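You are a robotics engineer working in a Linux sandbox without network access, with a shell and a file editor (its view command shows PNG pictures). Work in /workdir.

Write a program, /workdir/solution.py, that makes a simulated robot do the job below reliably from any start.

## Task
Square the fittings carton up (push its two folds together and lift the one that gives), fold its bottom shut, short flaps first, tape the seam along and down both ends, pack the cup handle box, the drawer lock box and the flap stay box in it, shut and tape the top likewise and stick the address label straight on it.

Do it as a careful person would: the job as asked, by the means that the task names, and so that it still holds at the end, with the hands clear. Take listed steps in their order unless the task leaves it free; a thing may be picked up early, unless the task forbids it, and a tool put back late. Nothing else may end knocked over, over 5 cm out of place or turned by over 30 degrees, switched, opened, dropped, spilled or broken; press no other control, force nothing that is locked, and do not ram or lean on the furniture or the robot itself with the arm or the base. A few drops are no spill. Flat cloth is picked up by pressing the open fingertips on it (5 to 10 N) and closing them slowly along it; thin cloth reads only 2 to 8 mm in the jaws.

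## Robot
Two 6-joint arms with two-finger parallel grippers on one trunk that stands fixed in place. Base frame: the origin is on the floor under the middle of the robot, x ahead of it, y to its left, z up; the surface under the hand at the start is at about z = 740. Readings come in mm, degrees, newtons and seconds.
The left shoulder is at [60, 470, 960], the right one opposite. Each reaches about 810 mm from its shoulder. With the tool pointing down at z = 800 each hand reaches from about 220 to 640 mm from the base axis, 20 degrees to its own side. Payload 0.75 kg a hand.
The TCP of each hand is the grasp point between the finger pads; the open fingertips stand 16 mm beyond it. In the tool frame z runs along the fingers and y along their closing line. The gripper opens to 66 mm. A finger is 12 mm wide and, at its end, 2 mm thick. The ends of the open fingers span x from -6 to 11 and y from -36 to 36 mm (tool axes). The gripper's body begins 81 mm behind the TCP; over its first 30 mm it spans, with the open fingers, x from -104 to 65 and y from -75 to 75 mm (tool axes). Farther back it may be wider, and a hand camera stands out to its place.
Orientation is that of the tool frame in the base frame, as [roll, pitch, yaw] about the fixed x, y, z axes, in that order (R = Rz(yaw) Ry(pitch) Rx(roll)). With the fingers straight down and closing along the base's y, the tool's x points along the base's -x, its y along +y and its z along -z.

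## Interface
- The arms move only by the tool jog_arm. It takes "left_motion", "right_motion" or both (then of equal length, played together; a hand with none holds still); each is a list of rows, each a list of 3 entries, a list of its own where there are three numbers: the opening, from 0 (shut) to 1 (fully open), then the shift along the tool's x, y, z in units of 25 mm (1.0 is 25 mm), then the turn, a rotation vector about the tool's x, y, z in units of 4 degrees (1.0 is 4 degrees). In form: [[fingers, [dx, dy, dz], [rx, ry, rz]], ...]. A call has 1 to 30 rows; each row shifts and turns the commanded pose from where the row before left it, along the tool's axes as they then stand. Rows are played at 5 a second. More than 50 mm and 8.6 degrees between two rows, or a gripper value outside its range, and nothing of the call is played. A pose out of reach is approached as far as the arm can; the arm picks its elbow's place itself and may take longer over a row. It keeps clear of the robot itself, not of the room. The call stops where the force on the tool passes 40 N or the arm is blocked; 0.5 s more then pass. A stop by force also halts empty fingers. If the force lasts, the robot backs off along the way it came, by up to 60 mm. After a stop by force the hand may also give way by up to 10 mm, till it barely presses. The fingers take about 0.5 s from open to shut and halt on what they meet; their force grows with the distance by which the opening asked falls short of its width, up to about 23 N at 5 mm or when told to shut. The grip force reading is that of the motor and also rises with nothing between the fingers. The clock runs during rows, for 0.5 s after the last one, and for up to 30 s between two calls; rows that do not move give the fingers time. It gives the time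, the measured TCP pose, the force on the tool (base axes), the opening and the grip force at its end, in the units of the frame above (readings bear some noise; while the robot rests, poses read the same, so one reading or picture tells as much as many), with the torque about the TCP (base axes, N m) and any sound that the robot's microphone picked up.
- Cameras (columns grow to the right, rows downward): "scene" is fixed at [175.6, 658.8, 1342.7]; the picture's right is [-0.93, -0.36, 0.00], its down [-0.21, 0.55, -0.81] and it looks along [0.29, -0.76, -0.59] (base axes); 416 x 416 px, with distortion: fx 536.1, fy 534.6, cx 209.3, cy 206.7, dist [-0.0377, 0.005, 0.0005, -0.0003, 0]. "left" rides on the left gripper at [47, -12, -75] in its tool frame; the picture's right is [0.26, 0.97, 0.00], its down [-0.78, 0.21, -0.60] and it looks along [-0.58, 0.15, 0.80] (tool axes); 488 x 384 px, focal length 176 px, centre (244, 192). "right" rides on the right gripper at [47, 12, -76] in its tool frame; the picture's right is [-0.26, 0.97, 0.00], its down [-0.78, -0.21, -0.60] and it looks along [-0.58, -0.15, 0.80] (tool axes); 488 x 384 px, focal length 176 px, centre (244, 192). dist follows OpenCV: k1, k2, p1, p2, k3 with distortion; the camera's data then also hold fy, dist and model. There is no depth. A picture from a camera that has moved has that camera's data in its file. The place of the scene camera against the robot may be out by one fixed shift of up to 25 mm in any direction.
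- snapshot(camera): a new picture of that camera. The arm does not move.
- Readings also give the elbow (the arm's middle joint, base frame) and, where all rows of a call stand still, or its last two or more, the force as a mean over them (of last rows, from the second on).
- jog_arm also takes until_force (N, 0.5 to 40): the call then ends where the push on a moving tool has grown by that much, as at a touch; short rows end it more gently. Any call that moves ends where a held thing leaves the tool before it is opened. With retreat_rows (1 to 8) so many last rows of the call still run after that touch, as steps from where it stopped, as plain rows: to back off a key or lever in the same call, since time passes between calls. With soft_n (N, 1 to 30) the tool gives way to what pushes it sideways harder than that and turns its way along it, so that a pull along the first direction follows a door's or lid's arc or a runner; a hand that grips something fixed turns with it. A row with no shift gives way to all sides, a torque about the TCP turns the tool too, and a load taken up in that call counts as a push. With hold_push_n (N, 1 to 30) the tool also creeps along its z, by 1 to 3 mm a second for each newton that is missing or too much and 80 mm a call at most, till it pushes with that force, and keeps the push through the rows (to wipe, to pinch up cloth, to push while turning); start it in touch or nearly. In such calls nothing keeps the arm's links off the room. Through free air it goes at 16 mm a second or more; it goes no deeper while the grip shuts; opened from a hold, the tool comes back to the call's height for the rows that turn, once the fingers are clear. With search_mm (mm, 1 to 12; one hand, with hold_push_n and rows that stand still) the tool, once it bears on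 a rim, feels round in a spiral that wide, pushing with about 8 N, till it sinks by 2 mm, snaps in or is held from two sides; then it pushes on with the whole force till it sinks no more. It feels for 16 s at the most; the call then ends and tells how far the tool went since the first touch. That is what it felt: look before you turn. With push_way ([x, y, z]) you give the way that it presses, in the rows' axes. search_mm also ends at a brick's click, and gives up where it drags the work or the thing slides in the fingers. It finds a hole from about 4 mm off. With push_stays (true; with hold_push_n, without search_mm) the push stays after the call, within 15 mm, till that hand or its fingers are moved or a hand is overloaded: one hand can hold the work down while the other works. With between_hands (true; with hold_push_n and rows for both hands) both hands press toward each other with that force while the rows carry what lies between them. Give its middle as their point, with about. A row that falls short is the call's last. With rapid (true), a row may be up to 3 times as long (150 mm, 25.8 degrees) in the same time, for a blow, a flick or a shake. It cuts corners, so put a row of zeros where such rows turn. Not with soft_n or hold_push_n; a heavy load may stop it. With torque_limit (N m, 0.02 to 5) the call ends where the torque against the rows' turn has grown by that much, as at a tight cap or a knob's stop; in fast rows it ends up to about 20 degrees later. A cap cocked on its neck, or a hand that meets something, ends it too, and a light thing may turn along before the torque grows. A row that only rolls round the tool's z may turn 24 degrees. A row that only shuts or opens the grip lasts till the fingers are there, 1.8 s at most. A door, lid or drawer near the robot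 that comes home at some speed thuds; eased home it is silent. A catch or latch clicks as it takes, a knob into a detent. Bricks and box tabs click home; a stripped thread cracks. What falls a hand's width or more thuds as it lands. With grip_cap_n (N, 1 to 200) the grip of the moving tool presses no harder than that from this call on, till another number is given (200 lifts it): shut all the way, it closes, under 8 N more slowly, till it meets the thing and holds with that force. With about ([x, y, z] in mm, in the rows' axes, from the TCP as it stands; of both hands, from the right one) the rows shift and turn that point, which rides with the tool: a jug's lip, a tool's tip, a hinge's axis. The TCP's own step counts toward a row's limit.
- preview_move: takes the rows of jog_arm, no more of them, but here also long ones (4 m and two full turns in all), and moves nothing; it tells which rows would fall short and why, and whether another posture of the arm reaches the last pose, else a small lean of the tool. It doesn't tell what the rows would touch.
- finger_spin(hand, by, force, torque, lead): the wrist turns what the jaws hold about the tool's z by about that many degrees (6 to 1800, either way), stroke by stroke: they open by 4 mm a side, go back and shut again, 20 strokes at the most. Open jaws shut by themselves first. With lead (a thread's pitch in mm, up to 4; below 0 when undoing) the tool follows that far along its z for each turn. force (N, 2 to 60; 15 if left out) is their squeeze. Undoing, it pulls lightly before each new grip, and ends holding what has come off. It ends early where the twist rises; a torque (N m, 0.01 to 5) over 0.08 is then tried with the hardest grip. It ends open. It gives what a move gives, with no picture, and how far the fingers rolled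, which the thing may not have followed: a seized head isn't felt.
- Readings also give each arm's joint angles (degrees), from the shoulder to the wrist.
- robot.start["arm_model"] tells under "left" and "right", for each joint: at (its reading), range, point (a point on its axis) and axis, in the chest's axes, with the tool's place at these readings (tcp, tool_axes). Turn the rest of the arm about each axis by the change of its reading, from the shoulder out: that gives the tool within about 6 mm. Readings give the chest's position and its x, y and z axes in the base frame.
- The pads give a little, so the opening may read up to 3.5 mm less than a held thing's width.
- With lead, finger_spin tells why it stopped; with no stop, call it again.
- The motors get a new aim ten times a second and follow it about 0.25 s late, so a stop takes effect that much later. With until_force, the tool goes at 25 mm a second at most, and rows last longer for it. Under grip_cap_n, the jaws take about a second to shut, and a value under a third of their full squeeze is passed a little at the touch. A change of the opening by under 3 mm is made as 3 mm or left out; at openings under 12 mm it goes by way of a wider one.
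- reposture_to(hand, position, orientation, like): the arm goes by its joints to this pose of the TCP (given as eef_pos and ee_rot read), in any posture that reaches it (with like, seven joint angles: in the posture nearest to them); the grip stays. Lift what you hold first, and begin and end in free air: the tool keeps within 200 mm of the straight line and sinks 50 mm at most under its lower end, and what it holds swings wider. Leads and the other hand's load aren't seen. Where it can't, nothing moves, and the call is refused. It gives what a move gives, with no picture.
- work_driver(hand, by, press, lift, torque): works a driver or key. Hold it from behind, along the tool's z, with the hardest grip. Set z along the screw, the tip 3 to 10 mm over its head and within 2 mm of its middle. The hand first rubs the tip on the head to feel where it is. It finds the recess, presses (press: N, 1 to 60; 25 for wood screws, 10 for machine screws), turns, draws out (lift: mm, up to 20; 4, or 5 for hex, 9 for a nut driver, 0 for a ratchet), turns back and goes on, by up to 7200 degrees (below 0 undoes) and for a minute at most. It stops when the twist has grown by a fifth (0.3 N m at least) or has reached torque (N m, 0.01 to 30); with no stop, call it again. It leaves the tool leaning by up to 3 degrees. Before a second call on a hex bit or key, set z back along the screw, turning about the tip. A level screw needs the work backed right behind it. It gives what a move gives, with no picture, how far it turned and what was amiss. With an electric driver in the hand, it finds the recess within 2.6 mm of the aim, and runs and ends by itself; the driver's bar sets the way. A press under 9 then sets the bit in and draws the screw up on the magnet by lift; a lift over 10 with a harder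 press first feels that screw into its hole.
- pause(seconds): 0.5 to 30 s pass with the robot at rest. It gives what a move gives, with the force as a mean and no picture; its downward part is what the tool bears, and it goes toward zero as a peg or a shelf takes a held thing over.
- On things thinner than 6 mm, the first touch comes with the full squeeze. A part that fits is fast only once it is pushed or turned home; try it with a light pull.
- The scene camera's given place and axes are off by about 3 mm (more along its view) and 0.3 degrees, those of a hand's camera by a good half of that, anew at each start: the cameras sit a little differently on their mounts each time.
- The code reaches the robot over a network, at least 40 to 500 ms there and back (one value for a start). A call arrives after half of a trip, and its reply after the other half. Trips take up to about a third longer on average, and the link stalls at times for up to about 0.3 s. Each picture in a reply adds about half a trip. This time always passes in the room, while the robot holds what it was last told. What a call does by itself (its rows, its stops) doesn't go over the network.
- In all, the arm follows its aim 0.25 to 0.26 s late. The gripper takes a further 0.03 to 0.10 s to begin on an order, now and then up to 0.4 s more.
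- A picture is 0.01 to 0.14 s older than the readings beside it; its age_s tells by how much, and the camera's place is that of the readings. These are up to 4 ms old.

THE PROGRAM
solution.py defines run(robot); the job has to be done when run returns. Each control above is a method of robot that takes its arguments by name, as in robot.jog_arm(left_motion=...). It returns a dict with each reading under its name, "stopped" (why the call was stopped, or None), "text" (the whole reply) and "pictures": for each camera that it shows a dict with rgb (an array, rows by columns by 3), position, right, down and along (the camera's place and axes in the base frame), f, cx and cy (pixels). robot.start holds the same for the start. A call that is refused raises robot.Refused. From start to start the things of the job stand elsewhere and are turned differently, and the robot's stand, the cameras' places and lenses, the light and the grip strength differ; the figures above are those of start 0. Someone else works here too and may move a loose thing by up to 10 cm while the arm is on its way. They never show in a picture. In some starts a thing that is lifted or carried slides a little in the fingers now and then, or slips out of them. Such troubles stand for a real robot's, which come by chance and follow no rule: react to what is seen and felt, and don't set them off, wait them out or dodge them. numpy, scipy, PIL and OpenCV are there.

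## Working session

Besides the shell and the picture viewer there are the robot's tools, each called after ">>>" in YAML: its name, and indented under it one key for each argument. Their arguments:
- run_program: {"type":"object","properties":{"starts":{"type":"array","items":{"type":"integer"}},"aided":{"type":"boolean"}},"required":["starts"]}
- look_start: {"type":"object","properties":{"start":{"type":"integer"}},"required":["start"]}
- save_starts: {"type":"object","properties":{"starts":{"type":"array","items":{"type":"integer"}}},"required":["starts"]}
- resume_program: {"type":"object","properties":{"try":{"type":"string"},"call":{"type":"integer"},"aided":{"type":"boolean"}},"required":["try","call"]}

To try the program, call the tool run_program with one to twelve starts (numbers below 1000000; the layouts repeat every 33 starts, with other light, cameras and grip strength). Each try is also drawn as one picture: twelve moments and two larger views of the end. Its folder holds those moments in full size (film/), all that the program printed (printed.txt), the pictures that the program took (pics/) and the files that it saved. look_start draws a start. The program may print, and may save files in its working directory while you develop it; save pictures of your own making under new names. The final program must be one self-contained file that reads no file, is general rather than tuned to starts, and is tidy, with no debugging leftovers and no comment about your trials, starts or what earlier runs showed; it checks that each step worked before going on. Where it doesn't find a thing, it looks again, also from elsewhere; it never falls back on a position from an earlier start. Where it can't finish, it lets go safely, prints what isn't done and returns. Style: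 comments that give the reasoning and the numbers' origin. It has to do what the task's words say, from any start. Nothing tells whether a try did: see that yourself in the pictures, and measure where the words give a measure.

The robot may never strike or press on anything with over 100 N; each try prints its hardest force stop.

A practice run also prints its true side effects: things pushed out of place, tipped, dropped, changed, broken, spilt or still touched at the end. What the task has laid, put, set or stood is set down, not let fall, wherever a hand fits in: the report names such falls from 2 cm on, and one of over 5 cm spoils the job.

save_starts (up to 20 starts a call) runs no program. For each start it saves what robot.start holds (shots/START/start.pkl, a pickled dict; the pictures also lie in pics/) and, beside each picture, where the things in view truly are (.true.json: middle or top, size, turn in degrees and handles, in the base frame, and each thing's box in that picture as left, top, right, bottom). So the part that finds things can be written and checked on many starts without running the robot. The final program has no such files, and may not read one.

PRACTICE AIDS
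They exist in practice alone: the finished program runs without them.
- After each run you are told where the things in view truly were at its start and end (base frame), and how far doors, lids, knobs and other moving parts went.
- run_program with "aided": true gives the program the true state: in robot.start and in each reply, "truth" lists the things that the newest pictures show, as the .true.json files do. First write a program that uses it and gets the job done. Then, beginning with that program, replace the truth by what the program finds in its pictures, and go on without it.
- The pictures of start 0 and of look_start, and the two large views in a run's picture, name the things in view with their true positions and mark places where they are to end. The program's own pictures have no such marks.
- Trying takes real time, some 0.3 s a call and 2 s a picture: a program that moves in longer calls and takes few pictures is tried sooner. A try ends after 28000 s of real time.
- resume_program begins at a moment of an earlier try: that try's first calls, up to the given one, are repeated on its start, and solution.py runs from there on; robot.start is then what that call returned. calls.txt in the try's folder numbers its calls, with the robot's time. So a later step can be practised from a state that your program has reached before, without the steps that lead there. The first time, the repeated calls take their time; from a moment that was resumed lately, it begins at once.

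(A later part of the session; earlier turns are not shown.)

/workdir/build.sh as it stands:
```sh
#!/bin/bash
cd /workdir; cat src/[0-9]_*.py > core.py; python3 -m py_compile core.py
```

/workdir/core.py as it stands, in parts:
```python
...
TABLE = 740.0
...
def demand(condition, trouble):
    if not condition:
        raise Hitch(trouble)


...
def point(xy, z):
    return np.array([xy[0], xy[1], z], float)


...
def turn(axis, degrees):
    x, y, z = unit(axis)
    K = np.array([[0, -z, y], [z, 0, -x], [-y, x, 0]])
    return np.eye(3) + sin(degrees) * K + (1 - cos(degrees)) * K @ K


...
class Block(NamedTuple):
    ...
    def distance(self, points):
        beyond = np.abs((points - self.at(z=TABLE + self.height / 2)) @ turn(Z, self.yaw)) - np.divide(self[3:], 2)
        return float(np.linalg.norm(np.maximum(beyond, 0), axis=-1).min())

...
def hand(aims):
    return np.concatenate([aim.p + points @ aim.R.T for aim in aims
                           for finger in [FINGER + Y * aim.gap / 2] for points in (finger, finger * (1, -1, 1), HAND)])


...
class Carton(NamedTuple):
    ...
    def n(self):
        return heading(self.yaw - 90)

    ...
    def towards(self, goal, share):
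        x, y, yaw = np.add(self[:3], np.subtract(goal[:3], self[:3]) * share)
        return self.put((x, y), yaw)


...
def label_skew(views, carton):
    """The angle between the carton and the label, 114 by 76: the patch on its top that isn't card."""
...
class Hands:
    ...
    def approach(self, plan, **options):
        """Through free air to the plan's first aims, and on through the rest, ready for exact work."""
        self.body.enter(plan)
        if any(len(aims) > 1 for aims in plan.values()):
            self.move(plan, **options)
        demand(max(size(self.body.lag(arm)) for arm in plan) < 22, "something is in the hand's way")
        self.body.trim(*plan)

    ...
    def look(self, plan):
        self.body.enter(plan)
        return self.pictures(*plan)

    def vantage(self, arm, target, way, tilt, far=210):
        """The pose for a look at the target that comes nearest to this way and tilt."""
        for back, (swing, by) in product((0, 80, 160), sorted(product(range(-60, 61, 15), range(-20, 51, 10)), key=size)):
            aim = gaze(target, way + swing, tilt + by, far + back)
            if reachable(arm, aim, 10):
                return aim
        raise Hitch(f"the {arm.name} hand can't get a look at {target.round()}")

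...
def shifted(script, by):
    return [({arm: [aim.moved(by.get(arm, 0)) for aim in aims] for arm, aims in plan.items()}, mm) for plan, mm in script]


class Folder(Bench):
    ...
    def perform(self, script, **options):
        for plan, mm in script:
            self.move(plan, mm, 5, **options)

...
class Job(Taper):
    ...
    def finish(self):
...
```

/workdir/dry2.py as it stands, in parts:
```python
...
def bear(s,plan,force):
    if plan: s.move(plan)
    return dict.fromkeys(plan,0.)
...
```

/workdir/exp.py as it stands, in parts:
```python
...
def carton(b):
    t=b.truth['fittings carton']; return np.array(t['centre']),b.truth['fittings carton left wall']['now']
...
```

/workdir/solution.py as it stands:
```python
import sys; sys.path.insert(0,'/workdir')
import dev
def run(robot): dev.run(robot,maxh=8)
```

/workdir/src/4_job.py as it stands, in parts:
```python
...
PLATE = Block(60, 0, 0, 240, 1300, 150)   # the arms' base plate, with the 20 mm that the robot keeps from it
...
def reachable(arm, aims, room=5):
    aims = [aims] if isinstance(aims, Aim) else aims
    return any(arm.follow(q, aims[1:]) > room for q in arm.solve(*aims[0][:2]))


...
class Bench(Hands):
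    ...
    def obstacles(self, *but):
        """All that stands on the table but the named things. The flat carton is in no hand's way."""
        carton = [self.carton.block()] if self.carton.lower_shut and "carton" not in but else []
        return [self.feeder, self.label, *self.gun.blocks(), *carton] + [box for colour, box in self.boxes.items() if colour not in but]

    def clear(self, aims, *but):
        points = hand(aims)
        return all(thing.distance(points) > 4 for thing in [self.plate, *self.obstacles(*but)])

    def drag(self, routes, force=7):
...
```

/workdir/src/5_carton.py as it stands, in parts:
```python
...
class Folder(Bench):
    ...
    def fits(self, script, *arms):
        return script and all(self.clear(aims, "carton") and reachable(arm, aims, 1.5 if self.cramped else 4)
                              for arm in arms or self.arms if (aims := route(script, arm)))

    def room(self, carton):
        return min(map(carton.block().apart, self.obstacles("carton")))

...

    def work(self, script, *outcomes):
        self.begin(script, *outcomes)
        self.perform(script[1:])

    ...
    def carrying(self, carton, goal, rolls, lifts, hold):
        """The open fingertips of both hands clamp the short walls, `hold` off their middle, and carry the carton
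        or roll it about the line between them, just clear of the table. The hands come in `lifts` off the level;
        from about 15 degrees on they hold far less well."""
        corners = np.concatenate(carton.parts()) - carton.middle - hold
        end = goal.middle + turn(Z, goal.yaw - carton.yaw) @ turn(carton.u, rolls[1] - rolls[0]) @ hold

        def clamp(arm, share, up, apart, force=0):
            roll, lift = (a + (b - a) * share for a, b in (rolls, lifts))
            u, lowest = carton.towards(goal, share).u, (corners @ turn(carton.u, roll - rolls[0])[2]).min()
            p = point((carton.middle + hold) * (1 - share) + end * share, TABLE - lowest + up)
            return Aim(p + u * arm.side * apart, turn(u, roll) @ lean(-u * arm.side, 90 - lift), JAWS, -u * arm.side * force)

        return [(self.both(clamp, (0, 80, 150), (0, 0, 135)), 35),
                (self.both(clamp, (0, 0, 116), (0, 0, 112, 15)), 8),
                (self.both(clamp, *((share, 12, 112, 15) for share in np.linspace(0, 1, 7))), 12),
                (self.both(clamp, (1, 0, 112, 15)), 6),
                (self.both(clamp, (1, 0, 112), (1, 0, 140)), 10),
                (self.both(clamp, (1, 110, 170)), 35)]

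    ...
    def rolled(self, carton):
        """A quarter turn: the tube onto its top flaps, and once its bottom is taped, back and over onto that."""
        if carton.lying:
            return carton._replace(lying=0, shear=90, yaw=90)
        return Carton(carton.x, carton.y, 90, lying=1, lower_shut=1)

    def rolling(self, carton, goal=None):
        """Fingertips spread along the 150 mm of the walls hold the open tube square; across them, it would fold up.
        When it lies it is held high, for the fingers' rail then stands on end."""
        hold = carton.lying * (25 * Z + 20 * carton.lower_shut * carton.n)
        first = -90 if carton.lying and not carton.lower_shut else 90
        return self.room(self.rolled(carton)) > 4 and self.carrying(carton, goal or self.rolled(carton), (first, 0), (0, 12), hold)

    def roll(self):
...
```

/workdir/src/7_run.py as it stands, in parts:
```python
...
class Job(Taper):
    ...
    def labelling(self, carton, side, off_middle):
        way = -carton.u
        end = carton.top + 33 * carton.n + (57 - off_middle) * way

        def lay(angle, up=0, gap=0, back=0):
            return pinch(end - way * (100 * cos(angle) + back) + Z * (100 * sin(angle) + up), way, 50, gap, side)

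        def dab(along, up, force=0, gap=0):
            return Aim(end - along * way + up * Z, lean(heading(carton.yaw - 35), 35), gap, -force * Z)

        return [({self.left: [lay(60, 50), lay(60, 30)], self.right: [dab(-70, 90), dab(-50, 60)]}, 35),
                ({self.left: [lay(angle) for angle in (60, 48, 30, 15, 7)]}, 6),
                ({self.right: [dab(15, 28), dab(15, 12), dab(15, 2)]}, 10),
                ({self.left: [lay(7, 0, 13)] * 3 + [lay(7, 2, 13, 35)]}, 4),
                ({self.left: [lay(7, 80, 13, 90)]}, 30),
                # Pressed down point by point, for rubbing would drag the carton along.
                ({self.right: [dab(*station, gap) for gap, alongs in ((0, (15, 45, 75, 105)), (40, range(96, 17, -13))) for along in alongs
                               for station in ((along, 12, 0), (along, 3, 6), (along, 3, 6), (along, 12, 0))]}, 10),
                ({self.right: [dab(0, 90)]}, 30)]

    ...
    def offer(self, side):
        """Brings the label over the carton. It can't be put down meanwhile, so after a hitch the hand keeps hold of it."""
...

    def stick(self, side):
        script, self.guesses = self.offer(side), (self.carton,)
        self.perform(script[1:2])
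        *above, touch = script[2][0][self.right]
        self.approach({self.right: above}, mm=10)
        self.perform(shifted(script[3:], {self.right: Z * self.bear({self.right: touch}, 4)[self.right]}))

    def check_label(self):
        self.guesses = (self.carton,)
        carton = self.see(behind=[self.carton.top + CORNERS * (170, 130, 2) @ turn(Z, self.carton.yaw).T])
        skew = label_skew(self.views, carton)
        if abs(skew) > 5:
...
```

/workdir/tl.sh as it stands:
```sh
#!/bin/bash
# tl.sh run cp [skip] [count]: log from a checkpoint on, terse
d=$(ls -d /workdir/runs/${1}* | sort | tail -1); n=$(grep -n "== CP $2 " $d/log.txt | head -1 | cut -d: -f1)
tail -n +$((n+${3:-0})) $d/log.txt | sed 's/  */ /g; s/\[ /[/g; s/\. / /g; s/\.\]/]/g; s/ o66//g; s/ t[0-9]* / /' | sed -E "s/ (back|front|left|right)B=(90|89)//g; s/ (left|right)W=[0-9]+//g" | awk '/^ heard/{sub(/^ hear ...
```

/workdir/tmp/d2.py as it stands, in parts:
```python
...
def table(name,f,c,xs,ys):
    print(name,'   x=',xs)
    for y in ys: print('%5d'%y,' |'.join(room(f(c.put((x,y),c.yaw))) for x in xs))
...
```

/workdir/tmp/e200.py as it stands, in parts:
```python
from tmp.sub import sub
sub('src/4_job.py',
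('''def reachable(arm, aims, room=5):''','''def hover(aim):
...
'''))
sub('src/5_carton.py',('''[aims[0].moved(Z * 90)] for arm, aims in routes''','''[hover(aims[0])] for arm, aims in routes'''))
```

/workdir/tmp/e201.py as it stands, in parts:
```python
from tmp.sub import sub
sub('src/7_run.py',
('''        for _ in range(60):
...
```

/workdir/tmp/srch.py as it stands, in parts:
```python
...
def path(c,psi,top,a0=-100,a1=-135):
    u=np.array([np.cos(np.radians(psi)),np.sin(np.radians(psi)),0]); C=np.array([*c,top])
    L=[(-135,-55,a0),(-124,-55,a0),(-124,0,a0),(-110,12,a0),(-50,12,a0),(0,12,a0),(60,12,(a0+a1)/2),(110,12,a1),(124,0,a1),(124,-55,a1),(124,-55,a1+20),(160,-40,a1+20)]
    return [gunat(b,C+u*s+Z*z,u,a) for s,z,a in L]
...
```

```bash
cd /workdir && cat > tmp/e202.py <<'EOF'
from tmp.sub import sub
sub('src/4_job.py',
('''    def clear(self, aims, *but):
        points = hand(aims)
        return all(thing.distance(points) > 4 for thing in [self.plate, *self.obstacles(*but)])
''','''    def clear(self, aims, *but, off_plate=0):
        points = hand(aims)
        return all(thing.distance(points) > 4 for thing in [self.plate._replace(x=self.plate.x + off_plate), *self.obstacles(*but)])
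'''))
sub('src/5_carton.py',
('''        return script and all(self.clear(aims, "carton") and reachable(arm, aims, 1.5 if self.cramped else 4)
''','''        off_plate, degrees = (0, 1.5) if self.cramped else (20, 4)   # to spare, for the errors of the readings
        return script and all(self.clear(aims, "carton", off_plate=off_plate) and reachable(arm, aims, degrees)
'''),
('''        or roll it about the line between them, just clear of the table. The hands come in `lifts` off the level;
        from about 15 degrees on they hold far less well."""''','''        or roll it about the line between them, just clear of the table and the robot's plate. The hands come in
        `lifts` off the level; from about 15 degrees on they hold far less well."""'''),
('''            u, lowest = carton.towards(goal, share).u, (corners @ turn(carton.u, roll - rolls[0])[2]).min()
            p = point((carton.middle + hold) * (1 - share) + end * share, TABLE - lowest + up)
''','''            u, (nearest, _, lowest) = carton.towards(goal, share).u, (corners @ turn(carton.u, roll - rolls[0]).T).min(0)
            p = point((carton.middle + hold) * (1 - share) + end * share, TABLE - lowest + up)
            if 0 < share < 1:
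                p[0] = max(p[0], PLATE.x + PLATE.length / 2 - nearest)
'''),
('''        When it lies it is held high, for the fingers' rail then stands on end."""
        hold = carton.lying * (25 * Z + 20 * carton.lower_shut * carton.n)
        first = -90 if carton.lying and not carton.lower_shut else 90
        return self.room(self.rolled(carton)) > 4 and self.carrying(carton, goal or self.rolled(carton), (first, 0), (0, 12), hold)
''','''        When it lies it is held high, for the fingers' rail then stands on end, and if need be away from the robot."""
        first, outs = (-90, (0, 22)) if carton.lying and not carton.lower_shut else (90, (20,))
        scripts = (self.carrying(carton, goal or self.rolled(carton), (first, 0), (0, 12), carton.lying * (25 * Z + out * carton.n)) for out in outs)
        return self.room(self.rolled(carton)) > 4 and next(filter(self.fits, scripts), None)
'''))
EOF
python3 -m tmp.e202 && ./build.sh && cat dryall.sh && ./dryall.sh 2>&1 | tail -70
```

```text
#!/bin/bash
cd /workdir; ./build.sh; python3 dry2.py $(seq 0 2 32) > tmp/a.txt 2>&1 & python3 dry2.py $(seq 1 2 32) > tmp/b.txt 2>&1; wait
cat tmp/a.txt tmp/b.txt | grep -v "roll: left hits plate  @\[2[56]" | sed "s/{'t': \([0-9]*\).*'rep': \([0-9]*\)}/t\1/; s/  */ /g; s/ cpu.*//" | cut -c1-130 | awk '/ ok /{ok=ok" "$1; last=$1; next} /^ !!/{print "  ["last"]"$0; next} /FAILED|CRASH/{last=$1} {print} END{print "ok:"ok}' | grep -v "right hits gun\|room @" | tail -30
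  [16] !! park: left joint jump @[ 55. 23. 115. -126. 19. 139.] [ 54. 21. 110. -87. 12. 97.]
ok: 0 2 4 6 8 10 12 14 16 18 20 22 24 26 28 30 32 1 3 5 7 9 11 13 15 17 19 21 23 25 27 29 31
```

```bash
cd /workdir && cat > tmp/e203.py <<'EOF'
from tmp.sub import sub
sub('src/5_carton.py',
('''        scripts = (self.carrying(carton, goal or self.rolled(carton), (first, 0), (0, 12), carton.lying * (25 * Z + out * carton.n)) for out in outs)
        return self.room(self.rolled(carton)) > 4 and next(filter(self.fits, scripts), None)
''','''        for out in outs:
            script = self.carrying(carton, goal or self.rolled(carton), (first, 0), (0, 12), carton.lying * (25 * Z + out * carton.n))
            if out == outs[-1] or self.fits(script):
                return self.room(self.rolled(carton)) > 4 and script
'''),
('''    def work(self, script, *outcomes):
''','''    def work(self, script, *outcomes):
        demand(script, "there is no room to work on the carton")
'''))
EOF
python3 -m tmp.e203 && ./build.sh && for k in 5 15 30; do SEED=1 python3 dry2.py -v $k 2>&1 | grep -v "repost\|take\|park" | cut -c1-100 | awk '{printf "%s | ", $0} END{print ""}' | sed 's/  */ /g; s/\. / /g'; done; cat src/6_tape.py | sed -n 66,260p
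```

```text
 prepare None t0 | square [ 405 -268 90 3 0 0 0 1 0.] t187 | square [ 295 -257 90 3 0 0 0 1 0.] t209 | roll [ 295 -246 90 83 0 0 0 1 0.] t245 | fold_short_flaps [ 315 -160 90 90 0 0 0 0 0.] t278 | fold_short_flaps [ 293 -160 90 90 0 0 0 0 0.] t310 | fold_short_flaps [293 -60 90 90 0 0 0 0 0.] t334 | fold_long_flaps [293 -60 90 90 88 0 0 0 0.] t358 | fold_long_flaps [ 355 -132 140 90 88 0 0 0 0.] t382 | tape [ 355 -132 140 90 88 47 47 0 0.] t409 | roll [ 355 -132 140 90 88 90 90 0 0.] t532 | roll [ 304 -165 90 90 88 90 90 0 0.] t550 | roll [ 304 -165 90 90 0 0 0 1 1.] t581 | roll [ 320 -197 90 90 0 0 0 1 1.] t602 | pack [ 315 -160 90 90 0 0 0 0 1.] t625 | pack [ 297 -160 90 90 0 0 0 0 1.] t647 | pack [297 -20 90 90 0 0 0 0 1.] t671 | pack [297 -20 90 90 0 0 0 0 1.] t732 | pack [297 -20 90 90 0 0 0 0 1.] t740 | pack [297 -20 90 90 0 0 0 0 1.] t793 | pack [297 -20 90 90 0 0 0 0 1.] t802 | pack [297 -20 90 90 0 0 0 0 1.] t854 | pack [297 -20 90 90 0 0 0 0 1.] t881 | fold_short_flaps [297 -20 90 90 0 0 0 0 1.] t890 | fold_long_flaps [297 -20 90 90 88 0 0 0 1.] t913 | fold_long_flaps [ 297 -132 90 90 88 0 0 0 1.] t936 | fold_long_flaps [ 379 -132 140 90 88 0 0 0 1.] t959 | tape [ 379 -132 140 90 88 47 47 0 1.] t985 | address [ 379 -132 140 90 88 90 90 0 1.] t1112 | address [ 340 -150 120 90 88 90 90 0 1.] t1142 | put_gun_back [ 340 -150 120 90 88 90 90 0 1.] t1212 | 5 ok {'t': 1246, 'calls': 467, 'pics': 146, 'rep': 18} cpu 19 | !! prepare: right hits gun @[ 365 -590 748.] | !! pack: left room @0 q[ 65 45 26 -5 106 64.] [ 304 -20 1010.] | 
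 prepare None t0 | square [ 573 -366 94 3 0 0 0 1 0.] t162 | square [ 303 -249 94 3 0 0 0 1 0.] t187 | square [ 303 -249 90 3 0 0 0 1 0.] t200 | roll [ 303 -238 90 83 0 0 0 1 0.] t236 | fold_short_flaps [317 -80 90 90 0 0 0 0 0.] t269 | fold_long_flaps [317 -80 90 90 88 0 0 0 0.] t303 | fold_long_flaps [ 355 -132 140 90 88 0 0 0 0.] t327 | tape [ 355 -132 140 90 88 47 47 0 0.] t354 | roll [ 355 -132 140 90 88 90 90 0 0.] t497 | roll [ 334 -185 110 90 88 90 90 0 0.] t513 | roll [ 320 -221 90 90 88 90 90 0 0.] t530 | roll [ 320 -221 90 90 0 0 0 1 1.] t557 | pack [317 -80 90 90 0 0 0 0 1.] t588 | pack [313 -80 98 90 0 0 0 0 1.] t617 | pack [313 -20 98 90 0 0 0 0 1.] t639 | pack [313 -20 98 90 0 0 0 0 1.] t693 | pack [313 -20 98 90 0 0 0 0 1.] t701 | pack [313 -20 98 90 0 0 0 0 1.] t758 | pack [313 -20 98 90 0 0 0 0 1.] t766 | pack [313 -20 98 90 0 0 0 0 1.] t817 | pack [313 -20 98 90 0 0 0 0 1.] t845 | fold_short_flaps [313 -20 98 90 0 0 0 0 1.] t853 | fold_long_flaps [313 -20 98 90 88 0 0 0 1.] t876 | fold_long_flaps [ 379 -132 140 90 88 0 0 0 1.] t900 | tape [ 379 -132 140 90 88 47 47 0 1.] t927 | address [ 379 -132 140 90 88 90 90 0 1.] t1053 | put_gun_back [ 379 -132 140 90 88 90 90 0 1.] t1123 | 15 ok {'t': 1158, 'calls': 430, 'pics': 135, 'rep': 17} cpu 29 | 
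 prepare None t0 | square [ 380 -230 90 3 0 0 0 1 0.] t108 | roll [ 380 -219 90 83 0 0 0 1 0.] t145 | fold_short_flaps [315 -40 90 90 0 0 0 0 0.] t181 | fold_long_flaps [315 -40 90 90 88 0 0 0 0.] t215 | fold_long_flaps [ 355 -132 140 90 88 0 0 0 0.] t238 | tape [ 355 -132 140 90 88 47 47 0 0.] t265 | roll [ 355 -132 140 90 88 90 90 0 0.] t389 | roll [ 334 -152 110 90 88 90 90 0 0.] t405 | roll [ 320 -165 90 90 88 90 90 0 0.] t420 | roll [ 320 -165 90 90 0 0 0 1 1.] t451 | pack [315 -80 90 90 0 0 0 0 1.] t474 | pack [305 -20 90 90 0 0 0 0 1.] t503 | pack [305 -20 90 90 0 0 0 0 1.] t558 | pack [305 -20 90 90 0 0 0 0 1.] t566 | pack [305 -20 90 90 0 0 0 0 1.] t619 | pack [305 -20 90 90 0 0 0 0 1.] t627 | pack [305 -20 90 90 0 0 0 0 1.] t678 | pack [305 -20 90 90 0 0 0 0 1.] t705 | fold_short_flaps [305 -20 90 90 0 0 0 0 1.] t713 | fold_long_flaps [305 -20 90 90 88 0 0 0 1.] t736 | fold_long_flaps [ 379 -132 140 90 88 0 0 0 1.] t760 | tape [ 379 -132 140 90 88 47 47 0 1.] t787 | address [ 379 -132 140 90 88 90 90 0 1.] t914 | put_gun_back [ 379 -132 140 90 88 90 90 0 1.] t984 | 30 ok {'t': 1018, 'calls': 376, 'pics': 121, 'rep': 16} cpu 12 | !! prepare: right hits gun @[ 375 -584 748.] | 
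        """If it has fallen some other way up, it is first turned back, a quarter at a time; a raised handle is pressed down."""
        for _ in range(7):
            self.see_gun()
            gun, place = self.gun, goal if self.gun.lie == FLAT else TIPPING_PLACE
            by = wrap(place.yaw - gun.yaw)
            if gun.lie == FLAT and size(np.subtract(gun, goal)[:2]) < 15 and abs(by) < 8:
                return
            there = Gun(*place[:2], gun.yaw + np.clip(by, -90, 90), HEAD_UP if gun.lie == HANDLE_UP else gun.lie)
            self.handle_gun(there, there.lie if abs(by) > 90 else HEAD_UP if gun.lie == FACE_DOWN else FLAT)
        raise Hitch("the tape gun won't lie where it should")

    def gun_at(self, p, R, gap=0):
        return Aim(p + R @ self.grasp[0], R @ self.grasp[1], gap)

    def roller_at(self, p, way, angle, push=np.zeros(3)):
        """The roller's middle at p, rolling along `way`; at -90 degrees the gun hangs straight down."""
        R = frame(np.cross(Z, way), way * cos(angle) + Z * sin(angle))
        aim = self.gun_at(p - R @ ROLLER, R)
        return aim._replace(push=push, at=p - aim.p)

    def raising(self, gun):
        """Up by the handle while the head stays on the table, then low over it and round towards the carton."""
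        p, R = gun.pose()
        head = point(p + R[:, 0] * 248, TABLE)
        swing = [self.gun_at(head + Q @ (p - head) + Z * min(angle, 3) - R[:, 0] * max(1.5 * angle - 30, 0), Q @ R)
                 for angle in range(0, 61, 10) for Q in [turn(R[:, 1], angle)]]
        return swing, [swing[-1].moved(30 * Z - 20 * R[:, 0])] + [
            self.roller_at(np.array([x, y, z]), heading(way), angle)
            for x, y, z, way, angle in ((480, -540, 790.0, -30, -80), (440, -480, 800.0, 30, -90), (450, -400, 800.0, 90, -90))]

    def reaching(self, gun):
        grip, way = self.gun_at(*gun.pose(), JAWS), heading(gun.yaw)
        return [Aim(grip.p + 110 * Z + 35 * way, lean(way, 20, camera_up=True), JAWS), grip.moved(35 * Z), grip]

    def take_gun(self):
        arm, home = self.right, self.gun_home or self.gun
        self.shift_gun(STAND._replace(y=min(STAND.y, home.y + 30)))   # if it lay farther out, the leaflet may stand at its head
        above, near, grip = self.reaching(self.gun)
        self.body.enter({arm: [above, near, grip, *sum(self.raising(self.gun), [])]})
        self.approach({arm: near}, mm=20)
        self.move({arm: grip}, 10, rest=2)
        self.grip(arm)
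        demand(abs(self.body.gap(arm) - HANDLE + 2) < 5, "the tape gun isn't in the jaws")
        (p, R), (tips, axes) = self.gun.pose(), self.body.pose(arm)
        self.grasp = (tips - p) @ R * (1, 0, 1), R.T @ grip.R
        swing, carry = self.raising(self.gun)
        self.move({arm: swing[1:]}, 15, 4, holding=HANDLE)
        arm.load = 3.5, (np.array([120, 15, 0]) - self.grasp[0]) @ self.grasp[1]   # its weight is mostly the roll's
        self.move({arm: carry}, 30, 6, holding=HANDLE)

    def check_grasp(self, views):
        self.grasp = find_grasp(views, *self.body.pose(self.right), self.grasp, self.carton.parts())

    def lay_gun_down(self):
        """If it has slid in the jaws it is laid so much farther out, so that the hand ends where it began. The hand
        leans no more than it did then, or its housing would meet the table: that turns the gun back in the jaws."""
        arm = self.right
        with suppress(Hitch):
            self.check_grasp(self.pictures(arm))
        x, y, _ = point(self.gun, 0) + heading(self.gun.yaw) * max(self.usual_grasp[0][0] - self.grasp[0][0], 0)
        self.gun = self.gun._replace(x=x, y=y)
        swing, carry = self.raising(self.gun)
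        self.grasp = np.array([self.grasp[0][0], 0, self.usual_grasp[0][2]]), self.usual_grasp[1]
        above, near, grip = self.reaching(self.gun)
        swing = [Aim(point(aim.p, max(aim.p[2], grip.p[2])), grip.R if aim.R[2, 2] > grip.R[2, 2] else aim.R) for aim in swing]
        self.move({arm: carry[::-1]}, 30, 6, holding=HANDLE)
        arm.load = 0.0, np.zeros(3)
        self.move({arm: swing[::-1]}, 15, 4, holding=HANDLE)
        self.grip(arm, JAWS)
        self.move({arm: [near, above]})

    def taping(self, carton):
        """The left hand holds the flaps shut, at first astride the seam and then beside it. The roller, 12 in radius,
        runs up one end wall, along the seam and down the other; the tape takes hold from about 5 N on. At the far
        wall the gun leans well ahead, so that the roller meets it and the blade stays off the tape."""
        u, n, top = carton.u, carton.n, carton.top

        def astride(up, force=0):
            return Aim(top + 80 * u + up * Z, lean(-u, 40), JAWS, -force * Z)

        def beside(up, force=0, along=20, across=52):
            return Aim(top + along * u + across * n + up * Z, lean(heading(carton.yaw + 115), 55), 0, -force * Z)

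        def roll(*stations):
            return {self.right: [self.roller_at(top + along * u + up * Z, u, angle, force * (u * cos(way) + Z * sin(way)))
                                 for along, up, angle, force, way in stations]}

        return [({self.left: [astride(65)]}, 35),
                (roll((-170, -58, -90, 0, 0), (-137, -58, -90, 0, 0)), 15),
                ({self.left: [astride(40, 5), astride(20, 12), astride(10, 12)]}, 8),
                (roll((-124, -58, -90, 0, 0), (-120, -58, -90, 8, 0)), 4),
                *((roll((-120, up, -90, 8, 0)), 8) for up in (-46, -30, -8)),
                # The push eases at the corner, or the roller would shoot over it and the blade cut.
                (roll((-122, -2, -90, 5, 0), (-124, 6, -90, 3, 0), (-123, 17, -90, 2, 0), (-113, 16, -90, 2, -45), (-100, 12, -90, 8, -90)), 4),
                (roll((-20, 12, -90, 8, -90)), 10),
                ({self.left: [astride(10), astride(60), beside(90, 0, 100, 90), beside(25)]}, 30),
                ({self.left: [beside(4, 12)]}, 8),
                (roll((50, 12, -100, 8, -90)), 14),
                (roll((106, 12, -100, 7.4, -90)), 10),   # too light to be fed in, for it may be over the edge
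                # Loaded, it would spring far down the wall from this corner: so it goes round in the air.
                # Its weight and the wall's push turn it by 8 degrees in the jaws: the roller is 25 lower than told.
                (roll((108, 18, -100, 0, 0), (128, 20, -135, 0, 0), (131, 14, -149, 0, 0), (130, 0, -149, 0, 0)), 8),
                (roll((124, 0, -149, 8, 180)), 4),
                (roll((124, -15, -149, 8, 180)), 5),
                (roll((124, -32, -149, 8, 180)), 5),
                # Tipping the gun back brings the blade onto the tape.
                (roll(*((124, -38, angle, 7, 180) for angle in (-136, -130, -124, -116))), 8),
                (roll((150, -38, -116, 0, 0), (160, 50, -100, 0, 0), (-170, 50, -90, 0, 0)), 30),
                ({self.left: [beside(4), beside(90, 0, 60, 100)]}, 30)]

    def run_tape(self, carton):
        """The roller has to keep within 15 mm of the seam, or the tape doesn't take."""
        arm, shift, views = self.right, np.zeros(3), self.pictures(self.right, self.left)
        self.check_carton(views[1:])
        self.check_grasp(views)
        script = self.taping(carton)
        demand(self.grasp[0][0] > 15 and reachable(arm, route(script, arm), 0), "the tape gun has slid too far in the jaws")
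        self.approach({arm: script[1][0][arm][-1]})
        self.guesses, self.body.heard = (carton._replace(long_left=90, long_right=90), carton), ""
        self.perform(script[2:3])
        for plan, mm in script[3:7]:
            shift = self.roll_along(plan[arm], mm, shift)
        demand("rip" in self.body.heard, "the tape doesn't come off the roll")
        self.strips, self.body.heard = self.strips + 1, ""
        for plan, mm in script[7:]:
            if arm in plan:
                shift = self.roll_along(plan[arm], mm, shift)
                self.unbroken |= arm.aim.push @ carton.u < -1 and "snap" not in self.body.heard
            else:
                self.move(plan, mm, 4)

    def roll_along(self, aims, mm, shift):
        """One stretch. The gun pries the jaws apart as it is pressed, so the roller is then fed in by as much as the
        hand has overshot. A hand that is held back at a corner takes it again, wider. Gives the shift from here on."""
        arm, n, first, last = self.right, self.carton.n, aims[0].push, aims[-1].push
        shift = n * (shift @ n) + first * (shift @ first) / max(first @ first, 1)   # a feed holds for one face only
        for _ in range(4):
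            self.move({arm: [aim.moved(shift) for aim in aims]}, mm, 4, holding=HANDLE)
            if size(np.cross(first, last)) < 1 or self.body.lag(arm) @ unit(first) > -8:
                break
            shift = shift - 8 * unit(last)
        else:
            raise Hitch("the roller won't go round the corner")
        shift = shift - 0.7 * n * (self.body.lag(arm) @ n + shift @ n)   # back towards the seam
        for _ in range(4 * (size(last) > 7.5)):
            beyond = self.body.lag(arm) @ unit(last)
            if abs(beyond) < 1.5 or beyond + shift @ unit(last) > 32:
                break
            shift = shift + beyond * unit(last)
            self.move({arm: aims[-1].moved(shift)}, 4, holding=HANDLE)
        return shift

    def back_off(self, carton):
        """After a hitch the gun goes back to where the strip begins: over the carton, if it has got that far."""
        arm = self.right
        self.rest(self.left)
        along = (arm.aim.p + arm.aim.R @ self.grasp[1].T @ (ROLLER - self.grasp[0]) - carton.middle) @ carton.u
        aims = [Aim(arm.aim.p - 25 * carton.u, arm.aim.R)]
        if along > -115:
            aims = [Aim(arm.aim.p + 60 * Z - 3 * arm.aim.push, arm.aim.R), self.roller_at(carton.top - 170 * carton.u + 40 * Z, carton.u, -90)]
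        with suppress(Hitch):
            self.move({arm: aims}, 15)

    def tape(self):
        if self.in_place([self.taping], *TAPING_PLACE):
            arm, carton, self.guesses = self.right, self.carton, (self.carton,)
            self.rest(*self.arms)
            self.take_gun()
            script = self.taping(carton)
            try:
                self.approach(script[0][0])
                self.approach(script[1][0], holding=HANDLE)
                self.run_tape(carton)
            except Hitch:
                if self.body.gap(arm) > HANDLE - 9:
                    self.back_off(carton)
                    self.lay_gun_down()
                raise
            self.lay_gun_down()

    def is_taped(self):
        """More than three strips would do no good: then it has to be enough that the flaps stay shut."""
        carton = self.carton
        if carton.long_left <= 80:
            return False
        if min(tape_seen(self.views, carton)) <= 0.8:   # an end wall may have been seen too steeply
            self.views += self.look({arm: self.vantage(arm, carton.top + 113 * arm.side * carton.u, carton.yaw + 90 + 90 * arm.side, 55, 150)
                                     for arm in self.arms})
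        whole = self.unbroken and min(tape_seen(self.views, carton)) > 0.8
        if not whole and self.strips >= 3:
            print("The tape may not run in one piece along the seam and down both ends.")
        return whole or self.strips >= 3
```

```bash
cd /workdir && cat > tmp/e204.py <<'EOF'
from tmp.sub import sub
sub('src/7_run.py',
('''                ({self.right: [dab(15, 28), dab(15, 12), dab(15, 2)]}, 10),
                ({self.left: [lay(7, 0, 13)] * 3 + [lay(7, 2, 13, 35)]}, 4),
                ({self.left: [lay(7, 80, 13, 90)]}, 30),
''','''                # It droops, so its end lands about 8 short. It is held down firmly while its glue lets go of the finger.
                ({self.right: [dab(32, 30), dab(32, 14), dab(32, 2)]}, 10),
                ({self.right: [dab(32, 2, 6)]}, 10),
                ({self.left: [lay(7, 0, 13)] * 3 + [lay(7, 2, 13, 35)]}, 4),
                ({self.left: [lay(7, 80, 0, 90)]}, 30),
'''),
('''((0, (15, 45, 75, 105)), (40, range(96, 17, -13)))''','''((0, (20, 50, 80, 110)), (40, range(102, 23, -13)))'''),
('''    def stick(self, side):
        script, self.guesses = self.offer(side), (self.carton,)
        self.perform(script[1:2])
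        *above, touch = script[2][0][self.right]
        self.approach({self.right: above}, mm=10)
        self.perform(shifted(script[3:], {self.right: Z * self.bear({self.right: touch}, 4)[self.right]}))
''','''    def stick(self, side):
        """If the label isn't on the carton afterwards, it has come away on the finger and is between the jaws again."""
        for _ in range(3):
            script, self.guesses = self.offer(side), (self.carton,)
            self.perform(script[1:2])
            *above, touch = script[2][0][self.right]
            self.approach({self.right: above}, mm=10)
            self.perform(shifted(script[3:], {self.right: Z * self.bear({self.right: touch}, 4)[self.right]}))
            with suppress(Hitch):
                return label_skew(self.look({self.right: self.vantage(self.right, self.carton.top, self.carton.yaw, 30)}), self.carton)
'''))
EOF
python3 -m tmp.e204 && ./build.sh && python3 dry2.py 10 5 2>&1 | tail; cat rs.sh; ./rs.sh 119_start208 647 "maxh=1"; cat solution.py
```

```text
10 ok {'t': 1049, 'calls': 386, 'pics': 130, 'rep': 14} cpu 18
   !! prepare: right hits gun  @[ 375. -584.  748.]
5 ok {'t': 1221, 'calls': 455, 'pics': 146, 'rep': 15} cpu 15
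   !! prepare: right hits gun  @[ 365. -590.  748.]
#!/bin/bash
# rs.sh run call [extra args] : make solution.py resume
cd /workdir; ./build.sh; cat > solution.py <<F
import sys; sys.path.insert(0,'/workdir')
import dev
def run(robot): dev.run(robot,resume=('$1',$2),${3:-maxh=0})
F
import sys; sys.path.insert(0,'/workdir')
import dev
def run(robot): dev.run(robot,resume=('119_start208',647),maxh=1)
```

>>> resume_program:
  try: "119_start208"
  call: 647
  aided: true

```text
start 208: the program ran to its end; ended at 1282 s after 59 calls; force stops 1, the hardest at 40 N; side effects: none; picture: runs/120_start208/film.png
truly, at the start (base frame, mm): fittings carton middle [459.0, -52.0, 742.0], turned -78.0 degrees; cup handle box middle [440.0, 275.0, 761.0], turned -164.0 degrees; fittings carton inside top [416.0, -62.0, 818.0], turned -78.0 degrees; drawer lock box middle [477.0, 159.0, 760.0], turned 131.0 degrees; flap stay box middle [598.0, 137.0, 757.0], turned -45.0 degrees; address label middle [632.0, 284.0, 815.0], turned -55.0 degrees; fittings carton left bottom flap middle [369.0, -36.0, 748.0], turned to 0.0 degrees (shut 90.0, open 0.0); fittings carton front bottom flap middle [372.0, -71.0, 742.0], turned to 0.0 degrees (shut 90.0, open 0.0); fittings carton back bottom flap middle [403.0, -217.0, 751.0], turned to 0.0 degrees (shut 90.0, open 0.0); fittings carton left wall middle [452.0, -18.0, 748.0], turned to 2.0 degrees (shut 90.0, open 0.0); fittings carton right bottom flap middle [415.0, -251.0, 744.0], turned to -0.0 degrees (shut 90.0, open 0.0); fittings carton back wall middle [490.0, -199.0, 751.0], turned to 178.0 degrees (shut 90.0, open 0.0); fittings carton right wall middle [498.0, -233.0, 744.0], turned to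 2.0 degrees (shut 90.0, open 0.0); fittings carton left top flap middle [535.0, 0.0, 748.0], turned to 0.0 degrees (shut 90.0, open 0.0); fittings carton front top flap middle [546.0, -34.0, 742.0], turned to 0.0 degrees (shut 90.0, open 0.0); label feeder middle [654.0, 299.0, 777.0], turned -55.0 degrees
truly, at the end (base frame, mm): fittings carton middle [450.0, -66.0, 792.0], turned -38.0 degrees; address label middle [415.0, -96.0, 845.0], turned -128.0 degrees; fittings carton back top flap middle [384.0, -161.0, 843.0], turned to 90.0 degrees (shut 90.0, open 0.0); fittings carton back wall middle [360.0, -191.0, 792.0], turned to 92.6 degrees (shut 90.0, open 0.0); fittings carton right wall middle [493.0, -198.0, 792.0], turned to 87.4 degrees (shut 90.0, open 0.0); red tape gun middle [598.0, -459.0, 769.0], turned 27.0 degrees; fittings carton left top flap middle [348.0, -82.0, 839.0], turned to 89.7 degrees (shut 90.0, open 0.0); fittings carton front top flap middle [427.0, -96.0, 843.0], turned to 90.0 degrees (shut 90.0, open 0.0); label feeder middle [654.0, 299.0, 777.0], turned -55.0 degrees; fittings carton left wall middle [317.0, -59.0, 792.0], turned to 87.4 degrees (shut 90.0, open 0.0)
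truly, parts that move: fittings carton left bottom flap turns from 90 (shut) to 0 (open) degrees: 0 at the start, 0 to 161.8 on the way, 89.7 at the end; fittings carton front bottom flap turns from 90 (shut) to 0 (open) degrees: 0 at the start, -3.4 to 90.4 on the way, 90 at the end; fittings carton back bottom flap turns from 90 (shut) to 0 (open) degrees: 0 at the start, -1.5 to 90.4 on the way, 90 at the end; fittings carton left wall turns from 90 (shut) to 0 (open) degrees: 2 at the start, 2 to 135 on the way, 87.4 at the end; fittings carton right bottom flap turns from 90 (shut) to 0 (open) degrees: -0 at the start, -0 to 164.3 on the way, 89.7 at the end; fittings carton back wall turns from 90 (shut) to 0 (open) degrees: 178 at the start, 45 to 178 on the way, 92.6 at the end; fittings carton right wall turns from 90 (shut) to 0 (open) degrees: 2 at the start, 2 to 135 on the way, 87.4 at the end; fittings carton left top flap turns from 90 (shut) to 0 (open) degrees: 0 at the start, 0 to 159.5 on the way, 89.7 at the end
```

```bash
cd /workdir && W=150 ./tl.sh 120_start208 647 24 30 | grep -v label_seen; W=170 ./tl.sh 119_start208 483 5 40; cat > solution.py <<'EOF'
import sys; sys.path.insert(0,'/workdir')
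import dev, core
def then(job):
    f=core.Job.offer; n=[]
    def offer(s,side):
        script=f(s,side); n.append(1)
        if len(n)==1:
            script[2:4]=core.shifted(script[2:4],{s.right:-45*s.carton.u})
        return script
    core.Job.offer=offer; job.finish()
def run(robot): dev.run(robot,resume=('119_start208',647),maxh=1,then=then)
EOF
```

```text
#660 l [604 260 814] e[-1 1 -1] F[-3 2 2] o26
#661 l [604 260 814] e[1 1 7] F[-9 3 11] o0
#662 l [580 243 820] e[1 1 -1] F[4 -2 -4] o0
#663 l [534 212 945] e[-1 1 -1] F[1 0 -3] o0
#664 l [430 -107 983] e[3 1 -7] F[0 -2 1] o0 | r [524 -182 936] e[-2 -1 -9] F[-4 -2 -1] o0
#665 l [430 -107 963] e[0 3 -19] F[4 -7 0] o0 | r [508 -170 906] e[-4 -1 -10] F[6 2 0] o0
 still_there 1.0 agree 0.99 [-0.5 1.5 -1.4]
#668 l [392 -77 859] e[1 0 13] F[0 -1 2] o0
#669 r [444 -119 876] e[0 2 3] F[4 2 -1] o0
#670 r [444 -119 860] e[-1 2 3] F[1 0 2] o0
#671 r [444 -119 858] e[0 0 0] F[1 0 1] o0
#672 r [444 -119 856] e[0 0 0] F[1 0 0] o0
#673 r [444 -119 854] e[1 0 -1] F[0 0 2] o0
#674 r [444 -119 853] e[1 0 0] F[0 0 3] o0
#675 r [444 -119 851] e[1 0 2] F[0 -1 6] o0
#676 r [444 -119 851] e[1 0 1] F[0 -1 16] o0
#677 l [364 -55 861] e[1 0 9] F[2 -4 -2] o13
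#678 l [321 -21 939] e[-1 2 10] F[1 -4 -1] o0
#681 r [450 -124 861] e[1 -3 -2] F[0 0 -3] o40
#682 r [469 -139 939] e[2 -2 -1] F[0 0 -2] o0
#683 r [456 -199 1038] e[1 -1 2] F[-4 -2 -1]
 label_skew 0.6 agree 0.92 true [415.0, -96.0, 845.0] -128.0 0
#685 l [319 -44 948] e[0 0 11] F[0 1 1] | r [489 -214 948] e[1 -2 -2] F[-6 -2 -1]
 find_carton [405.3 -129.2 141.5 90 88 90 90 0 1 ] agree 0.92 in[403 -127 748] -38 backT=90 backW=93 frontT=90 leftT=90 rightT=91
 label_skew 0.4 agree 0.96 true [415.0, -96.0, 845.0] -128.0 0
== CP 687 t1249
== STEP None
#688 l [319 -44 1010] e[0 2 10] F[0 0 -1]
#689 r [489 -214 1010] e[2 -1 -2] F[-7 -2 -2]
#690 l [310 330 1000] e[-2 1 6] F[2 -1 1] | r [310 -450 1000] e[0 -1 1] F[2 0 0]
#488 r [489 -214 1010] e[1 -3 0] F[-7 -1 -2]
#489 l [310 330 1000] e[-3 -3 1] F[2 -2 0] | r [310 -450 1000] e[1 -1 -1] F[2 0 1]
#490 r [501 -621 1000] e[-2 0 -4] F[-3 1 -1]
 find_gun [408 -650.1 15.6 0 ] agree 0.95 true [404.0, -649.0, 769.0] 15.0 0
#492 r [501 -621 1040] e[-1 -1 -4] F[-4 2 -1]
#494 r [481 -630 861] e[-4 0 -7] F[2 0 2]
#495 r [448 -639 786] e[-3 2 -5] F[1 0 0]
#496 r [448 -639 786] e[-3 2 -5] F[1 0 1]
#497 r [448 -639 751] e[0 1 0] F[-2 1 2]
#498 r [448 -639 751] e[1 0 1] F[-1 1 1] o22
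#499 r [500 -624 927] e[-2 4 -5] F[-4 2 -4] o22
#501 r [467 -432 994] e[-8 -1 -3] F[-3 0 -4] o22
#502 l [341 -78 912] e[-3 0 0] F[-2 3 0]
#503 r [572 -241 982] e[4 1 11] F[-2 -2 3] o24
#504 r [547 -220 982] e[7 4 17] F[6 1 5] o22
 still_there 1.0 agree 0.95 [3.5 -1 0 ]
 find_grasp [-13 0 -20] [-0 0.7 0 ] agree 0.87 handle [537 -237 986] true [533.0, -236.0, 986.0] 107.0 91
#507 l [341 -78 1010] e[-1 -1 0] F[0 0 -2]
#508 l [310 330 1000] e[0 -1 0] F[2 -1 0]
#509 r [566 -236 982] e[3 2 11] F[0 0 14] o23
 find_grasp FAILED [np.float64(0.7845159222055995)]
#512 r [504 -623 1003] e[-1 1 -14] F[-6 2 -6] o22
#513 r [448 -639 751] e[-7 10 -8] F[-2 0 8] o22
 STOP stopped in row 1 (right hand): the force on the tool passed its limit at 40 N (the readings are from after the
#514 r [437 -619 743] e[0 0 0] F[-6 3 12] o53
== HITCH Hitch('stopped in row 1 (right hand): the force on the tool passed its limit at 40 N (the readings are from after the stop); the commanded pose is now the measur
#515 l [308 330 1000] e[0 0 0] F[3 -1 0]
#516 r [437 -619 743] e[1 -1 0] F[0 0 1]
#517 l [308 331 1065] e[-1 1 -1] F[0 0 -2]
#518 r [405 -631 794] e[2 -2 -1] F[2 -2 -3]
#519 l [310 330 1000] e[1 1 0] F[1 0 2]
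#520 r [405 -631 1010] e[0 -2 -3] F[0 -1 -1]
#521 r [310 -450 1000] e[2 -2 -2] F[2 0 1]
== CP 521 t903
#522 l [319 -43 1001] e[0 0 -4] F[-1 3 0] | r [488 -212 1001] e[4 -4 -5] F[-7 -2 -2]
 find_carton [404.1 -128.1 141.5 90 88 45.1 45.1 0 1 ] agree 0.94 in[402 -126 748] -39 backT=46 backW=92 frontT=47 leftT=90 rightT=91
== STEP tape
#525 l [319 -43 1010] e[-1 0 -9] F[0 1 -2]
#526 r [488 -212 1010] e[4 -4 -6] F[-5 -1 -2]
#527 l [310 330 1000] e[-1 0 0] F[3 -2 0] | r [310 -450 1000] e[1 -1 -1] F[2 0 0]
```

>>> resume_program:
  try: "119_start208"
  call: 647
  aided: true

```text
start 208: the program ran to its end; ended at 1284 s after 61 calls; force stops 0; side effects: none; picture: runs/121_start208/film.png
truly, at the start (base frame, mm): fittings carton middle [459.0, -52.0, 742.0], turned -78.0 degrees; cup handle box middle [440.0, 275.0, 761.0], turned -164.0 degrees; fittings carton inside top [416.0, -62.0, 818.0], turned -78.0 degrees; drawer lock box middle [477.0, 159.0, 760.0], turned 131.0 degrees; flap stay box middle [598.0, 137.0, 757.0], turned -45.0 degrees; address label middle [632.0, 284.0, 815.0], turned -55.0 degrees; fittings carton left bottom flap middle [369.0, -36.0, 748.0], turned to 0.0 degrees (shut 90.0, open 0.0); fittings carton front bottom flap middle [372.0, -71.0, 742.0], turned to 0.0 degrees (shut 90.0, open 0.0); fittings carton back bottom flap middle [403.0, -217.0, 751.0], turned to 0.0 degrees (shut 90.0, open 0.0); fittings carton left wall middle [452.0, -18.0, 748.0], turned to 2.0 degrees (shut 90.0, open 0.0); fittings carton right bottom flap middle [415.0, -251.0, 744.0], turned to -0.0 degrees (shut 90.0, open 0.0); fittings carton back wall middle [490.0, -199.0, 751.0], turned to 178.0 degrees (shut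 90.0, open 0.0); fittings carton right wall middle [498.0, -233.0, 744.0], turned to 2.0 degrees (shut 90.0, open 0.0); fittings carton left top flap middle [535.0, 0.0, 748.0], turned to 0.0 degrees (shut 90.0, open 0.0); fittings carton front top flap middle [546.0, -34.0, 742.0], turned to 0.0 degrees (shut 90.0, open 0.0); label feeder middle [654.0, 299.0, 777.0], turned -55.0 degrees
truly, at the end (base frame, mm): fittings carton middle [452.0, -64.0, 792.0], turned -39.0 degrees; address label middle [414.0, -94.0, 845.0], turned -130.0 degrees; fittings carton back top flap middle [384.0, -158.0, 843.0], turned to 90.0 degrees (shut 90.0, open 0.0); fittings carton back wall middle [360.0, -187.0, 792.0], turned to 92.6 degrees (shut 90.0, open 0.0); fittings carton right wall middle [493.0, -197.0, 792.0], turned to 87.4 degrees (shut 90.0, open 0.0); red tape gun middle [598.0, -460.0, 769.0], turned 27.0 degrees; fittings carton left top flap middle [350.0, -78.0, 839.0], turned to 89.7 degrees (shut 90.0, open 0.0); fittings carton front top flap middle [428.0, -94.0, 843.0], turned to 90.1 degrees (shut 90.0, open 0.0); label feeder middle [654.0, 299.0, 777.0], turned -55.0 degrees; fittings carton left wall middle [319.0, -55.0, 792.0], turned to 87.4 degrees (shut 90.0, open 0.0)
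truly, parts that move: fittings carton left bottom flap turns from 90 (shut) to 0 (open) degrees: 0 at the start, 0 to 0 on the way, 0 at the end; fittings carton front bottom flap turns from 90 (shut) to 0 (open) degrees: 0 at the start, 0 to 0 on the way, 0 at the end; fittings carton back bottom flap turns from 90 (shut) to 0 (open) degrees: 0 at the start, 0 to 0 on the way, 0 at the end; fittings carton left wall turns from 90 (shut) to 0 (open) degrees: 2 at the start, 2 to 87.4 on the way, 87.4 at the end; fittings carton right bottom flap turns from 90 (shut) to 0 (open) degrees: -0 at the start, -0 to -0 on the way, -0 at the end; fittings carton back wall turns from 90 (shut) to 0 (open) degrees: 178 at the start, 92.5 to 178 on the way, 92.6 at the end; fittings carton right wall turns from 90 (shut) to 0 (open) degrees: 2 at the start, 2 to 87.4 on the way, 87.4 at the end; fittings carton left top flap turns from 90 (shut) to 0 (open) degrees: 0 at the start, 0 to 89.9 on the way, 89.7 at the end
```

```bash
cd /workdir && sed -i 's/dab(32, 2, 6)/dab(32, 2, 4)/' src/7_run.py && ./build.sh && cat > solution.py <<'EOF'
import sys; sys.path.insert(0,'/workdir')
import dev, core
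def then(job):
    f=core.Job.offer; n=[]
    def offer(s,side):
        script=f(s,side); n.append(1)
        if len(n)==1:
            script[1:6]=core.shifted(script[1:6],{s.right:-55*s.carton.u,s.left:85*core.Z})
            script[6:7]=core.shifted(script[6:7],{s.right:-75*s.carton.n*0.8})
        return script
    core.Job.offer=offer; job.finish()
def run(robot): dev.run(robot,resume=('119_start208',647),maxh=1,then=then)
EOF
```

```text
(no output)
```

>>> resume_program:
  try: "119_start208"
  call: 647
  aided: true

```text
start 208: the program ran to its end; ended at 1298 s after 65 calls; force stops 0; side effects: carton label on the floor; picture: runs/122_start208/film.png
truly, at the start (base frame, mm): fittings carton middle [459.0, -52.0, 742.0], turned -78.0 degrees; cup handle box middle [440.0, 275.0, 761.0], turned -164.0 degrees; fittings carton inside top [416.0, -62.0, 818.0], turned -78.0 degrees; drawer lock box middle [477.0, 159.0, 760.0], turned 131.0 degrees; flap stay box middle [598.0, 137.0, 757.0], turned -45.0 degrees; address label middle [632.0, 284.0, 815.0], turned -55.0 degrees; fittings carton left bottom flap middle [369.0, -36.0, 748.0], turned to 0.0 degrees (shut 90.0, open 0.0); fittings carton front bottom flap middle [372.0, -71.0, 742.0], turned to 0.0 degrees (shut 90.0, open 0.0); fittings carton back bottom flap middle [403.0, -217.0, 751.0], turned to 0.0 degrees (shut 90.0, open 0.0); fittings carton left wall middle [452.0, -18.0, 748.0], turned to 2.0 degrees (shut 90.0, open 0.0); fittings carton right bottom flap middle [415.0, -251.0, 744.0], turned to -0.0 degrees (shut 90.0, open 0.0); fittings carton back wall middle [490.0, -199.0, 751.0], turned to 178.0 degrees (shut 90.0, open 0.0); fittings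 carton right wall middle [498.0, -233.0, 744.0], turned to 2.0 degrees (shut 90.0, open 0.0); fittings carton left top flap middle [535.0, 0.0, 748.0], turned to 0.0 degrees (shut 90.0, open 0.0); fittings carton front top flap middle [546.0, -34.0, 742.0], turned to 0.0 degrees (shut 90.0, open 0.0); label feeder middle [654.0, 299.0, 777.0], turned -55.0 degrees
truly, at the end (base frame, mm): fittings carton middle [445.0, -71.0, 792.0], turned -41.0 degrees; address label middle [265.0, -121.0, 0.0], turned -12.0 degrees; fittings carton right top flap middle [452.0, -181.0, 838.0], turned to 91.3 degrees (shut 90.0, open 0.0); fittings carton left top flap middle [343.0, -81.0, 839.0], turned to 89.8 degrees (shut 90.0, open 0.0); fittings carton right wall middle [481.0, -205.0, 792.0], turned to 87.4 degrees (shut 90.0, open 0.0); fittings carton back top flap middle [374.0, -162.0, 843.0], turned to 90.1 degrees (shut 90.0, open 0.0); fittings carton left wall middle [313.0, -57.0, 792.0], turned to 87.4 degrees (shut 90.0, open 0.0); fittings carton front top flap middle [420.0, -100.0, 843.0], turned to 90.0 degrees (shut 90.0, open 0.0); fittings carton back wall middle [349.0, -191.0, 792.0], turned to 92.6 degrees (shut 90.0, open 0.0); leaflet middle [885.0, -178.0, 873.0], turned -89.0 degrees; red tape gun middle [492.0, -608.0, 769.0], turned 15.0 degrees
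truly, parts that move: fittings carton left bottom flap turns from 90 (shut) to 0 (open) degrees: 0 at the start, 0 to 0 on the way, 0 at the end; fittings carton front bottom flap turns from 90 (shut) to 0 (open) degrees: 0 at the start, 0 to 0 on the way, 0 at the end; fittings carton back bottom flap turns from 90 (shut) to 0 (open) degrees: 0 at the start, 0 to 0 on the way, 0 at the end; fittings carton left wall turns from 90 (shut) to 0 (open) degrees: 2 at the start, 2 to 87.5 on the way, 87.4 at the end; fittings carton right bottom flap turns from 90 (shut) to 0 (open) degrees: -0 at the start, -0 to -0 on the way, -0 at the end; fittings carton back wall turns from 90 (shut) to 0 (open) degrees: 178 at the start, 92.5 to 178 on the way, 92.6 at the end; fittings carton right wall turns from 90 (shut) to 0 (open) degrees: 2 at the start, 2 to 87.5 on the way, 87.4 at the end; fittings carton left top flap turns from 90 (shut) to 0 (open) degrees: 0 at the start, 0 to 89.9 on the way, 89.8 at the end
address: the label isn't on the carton
```

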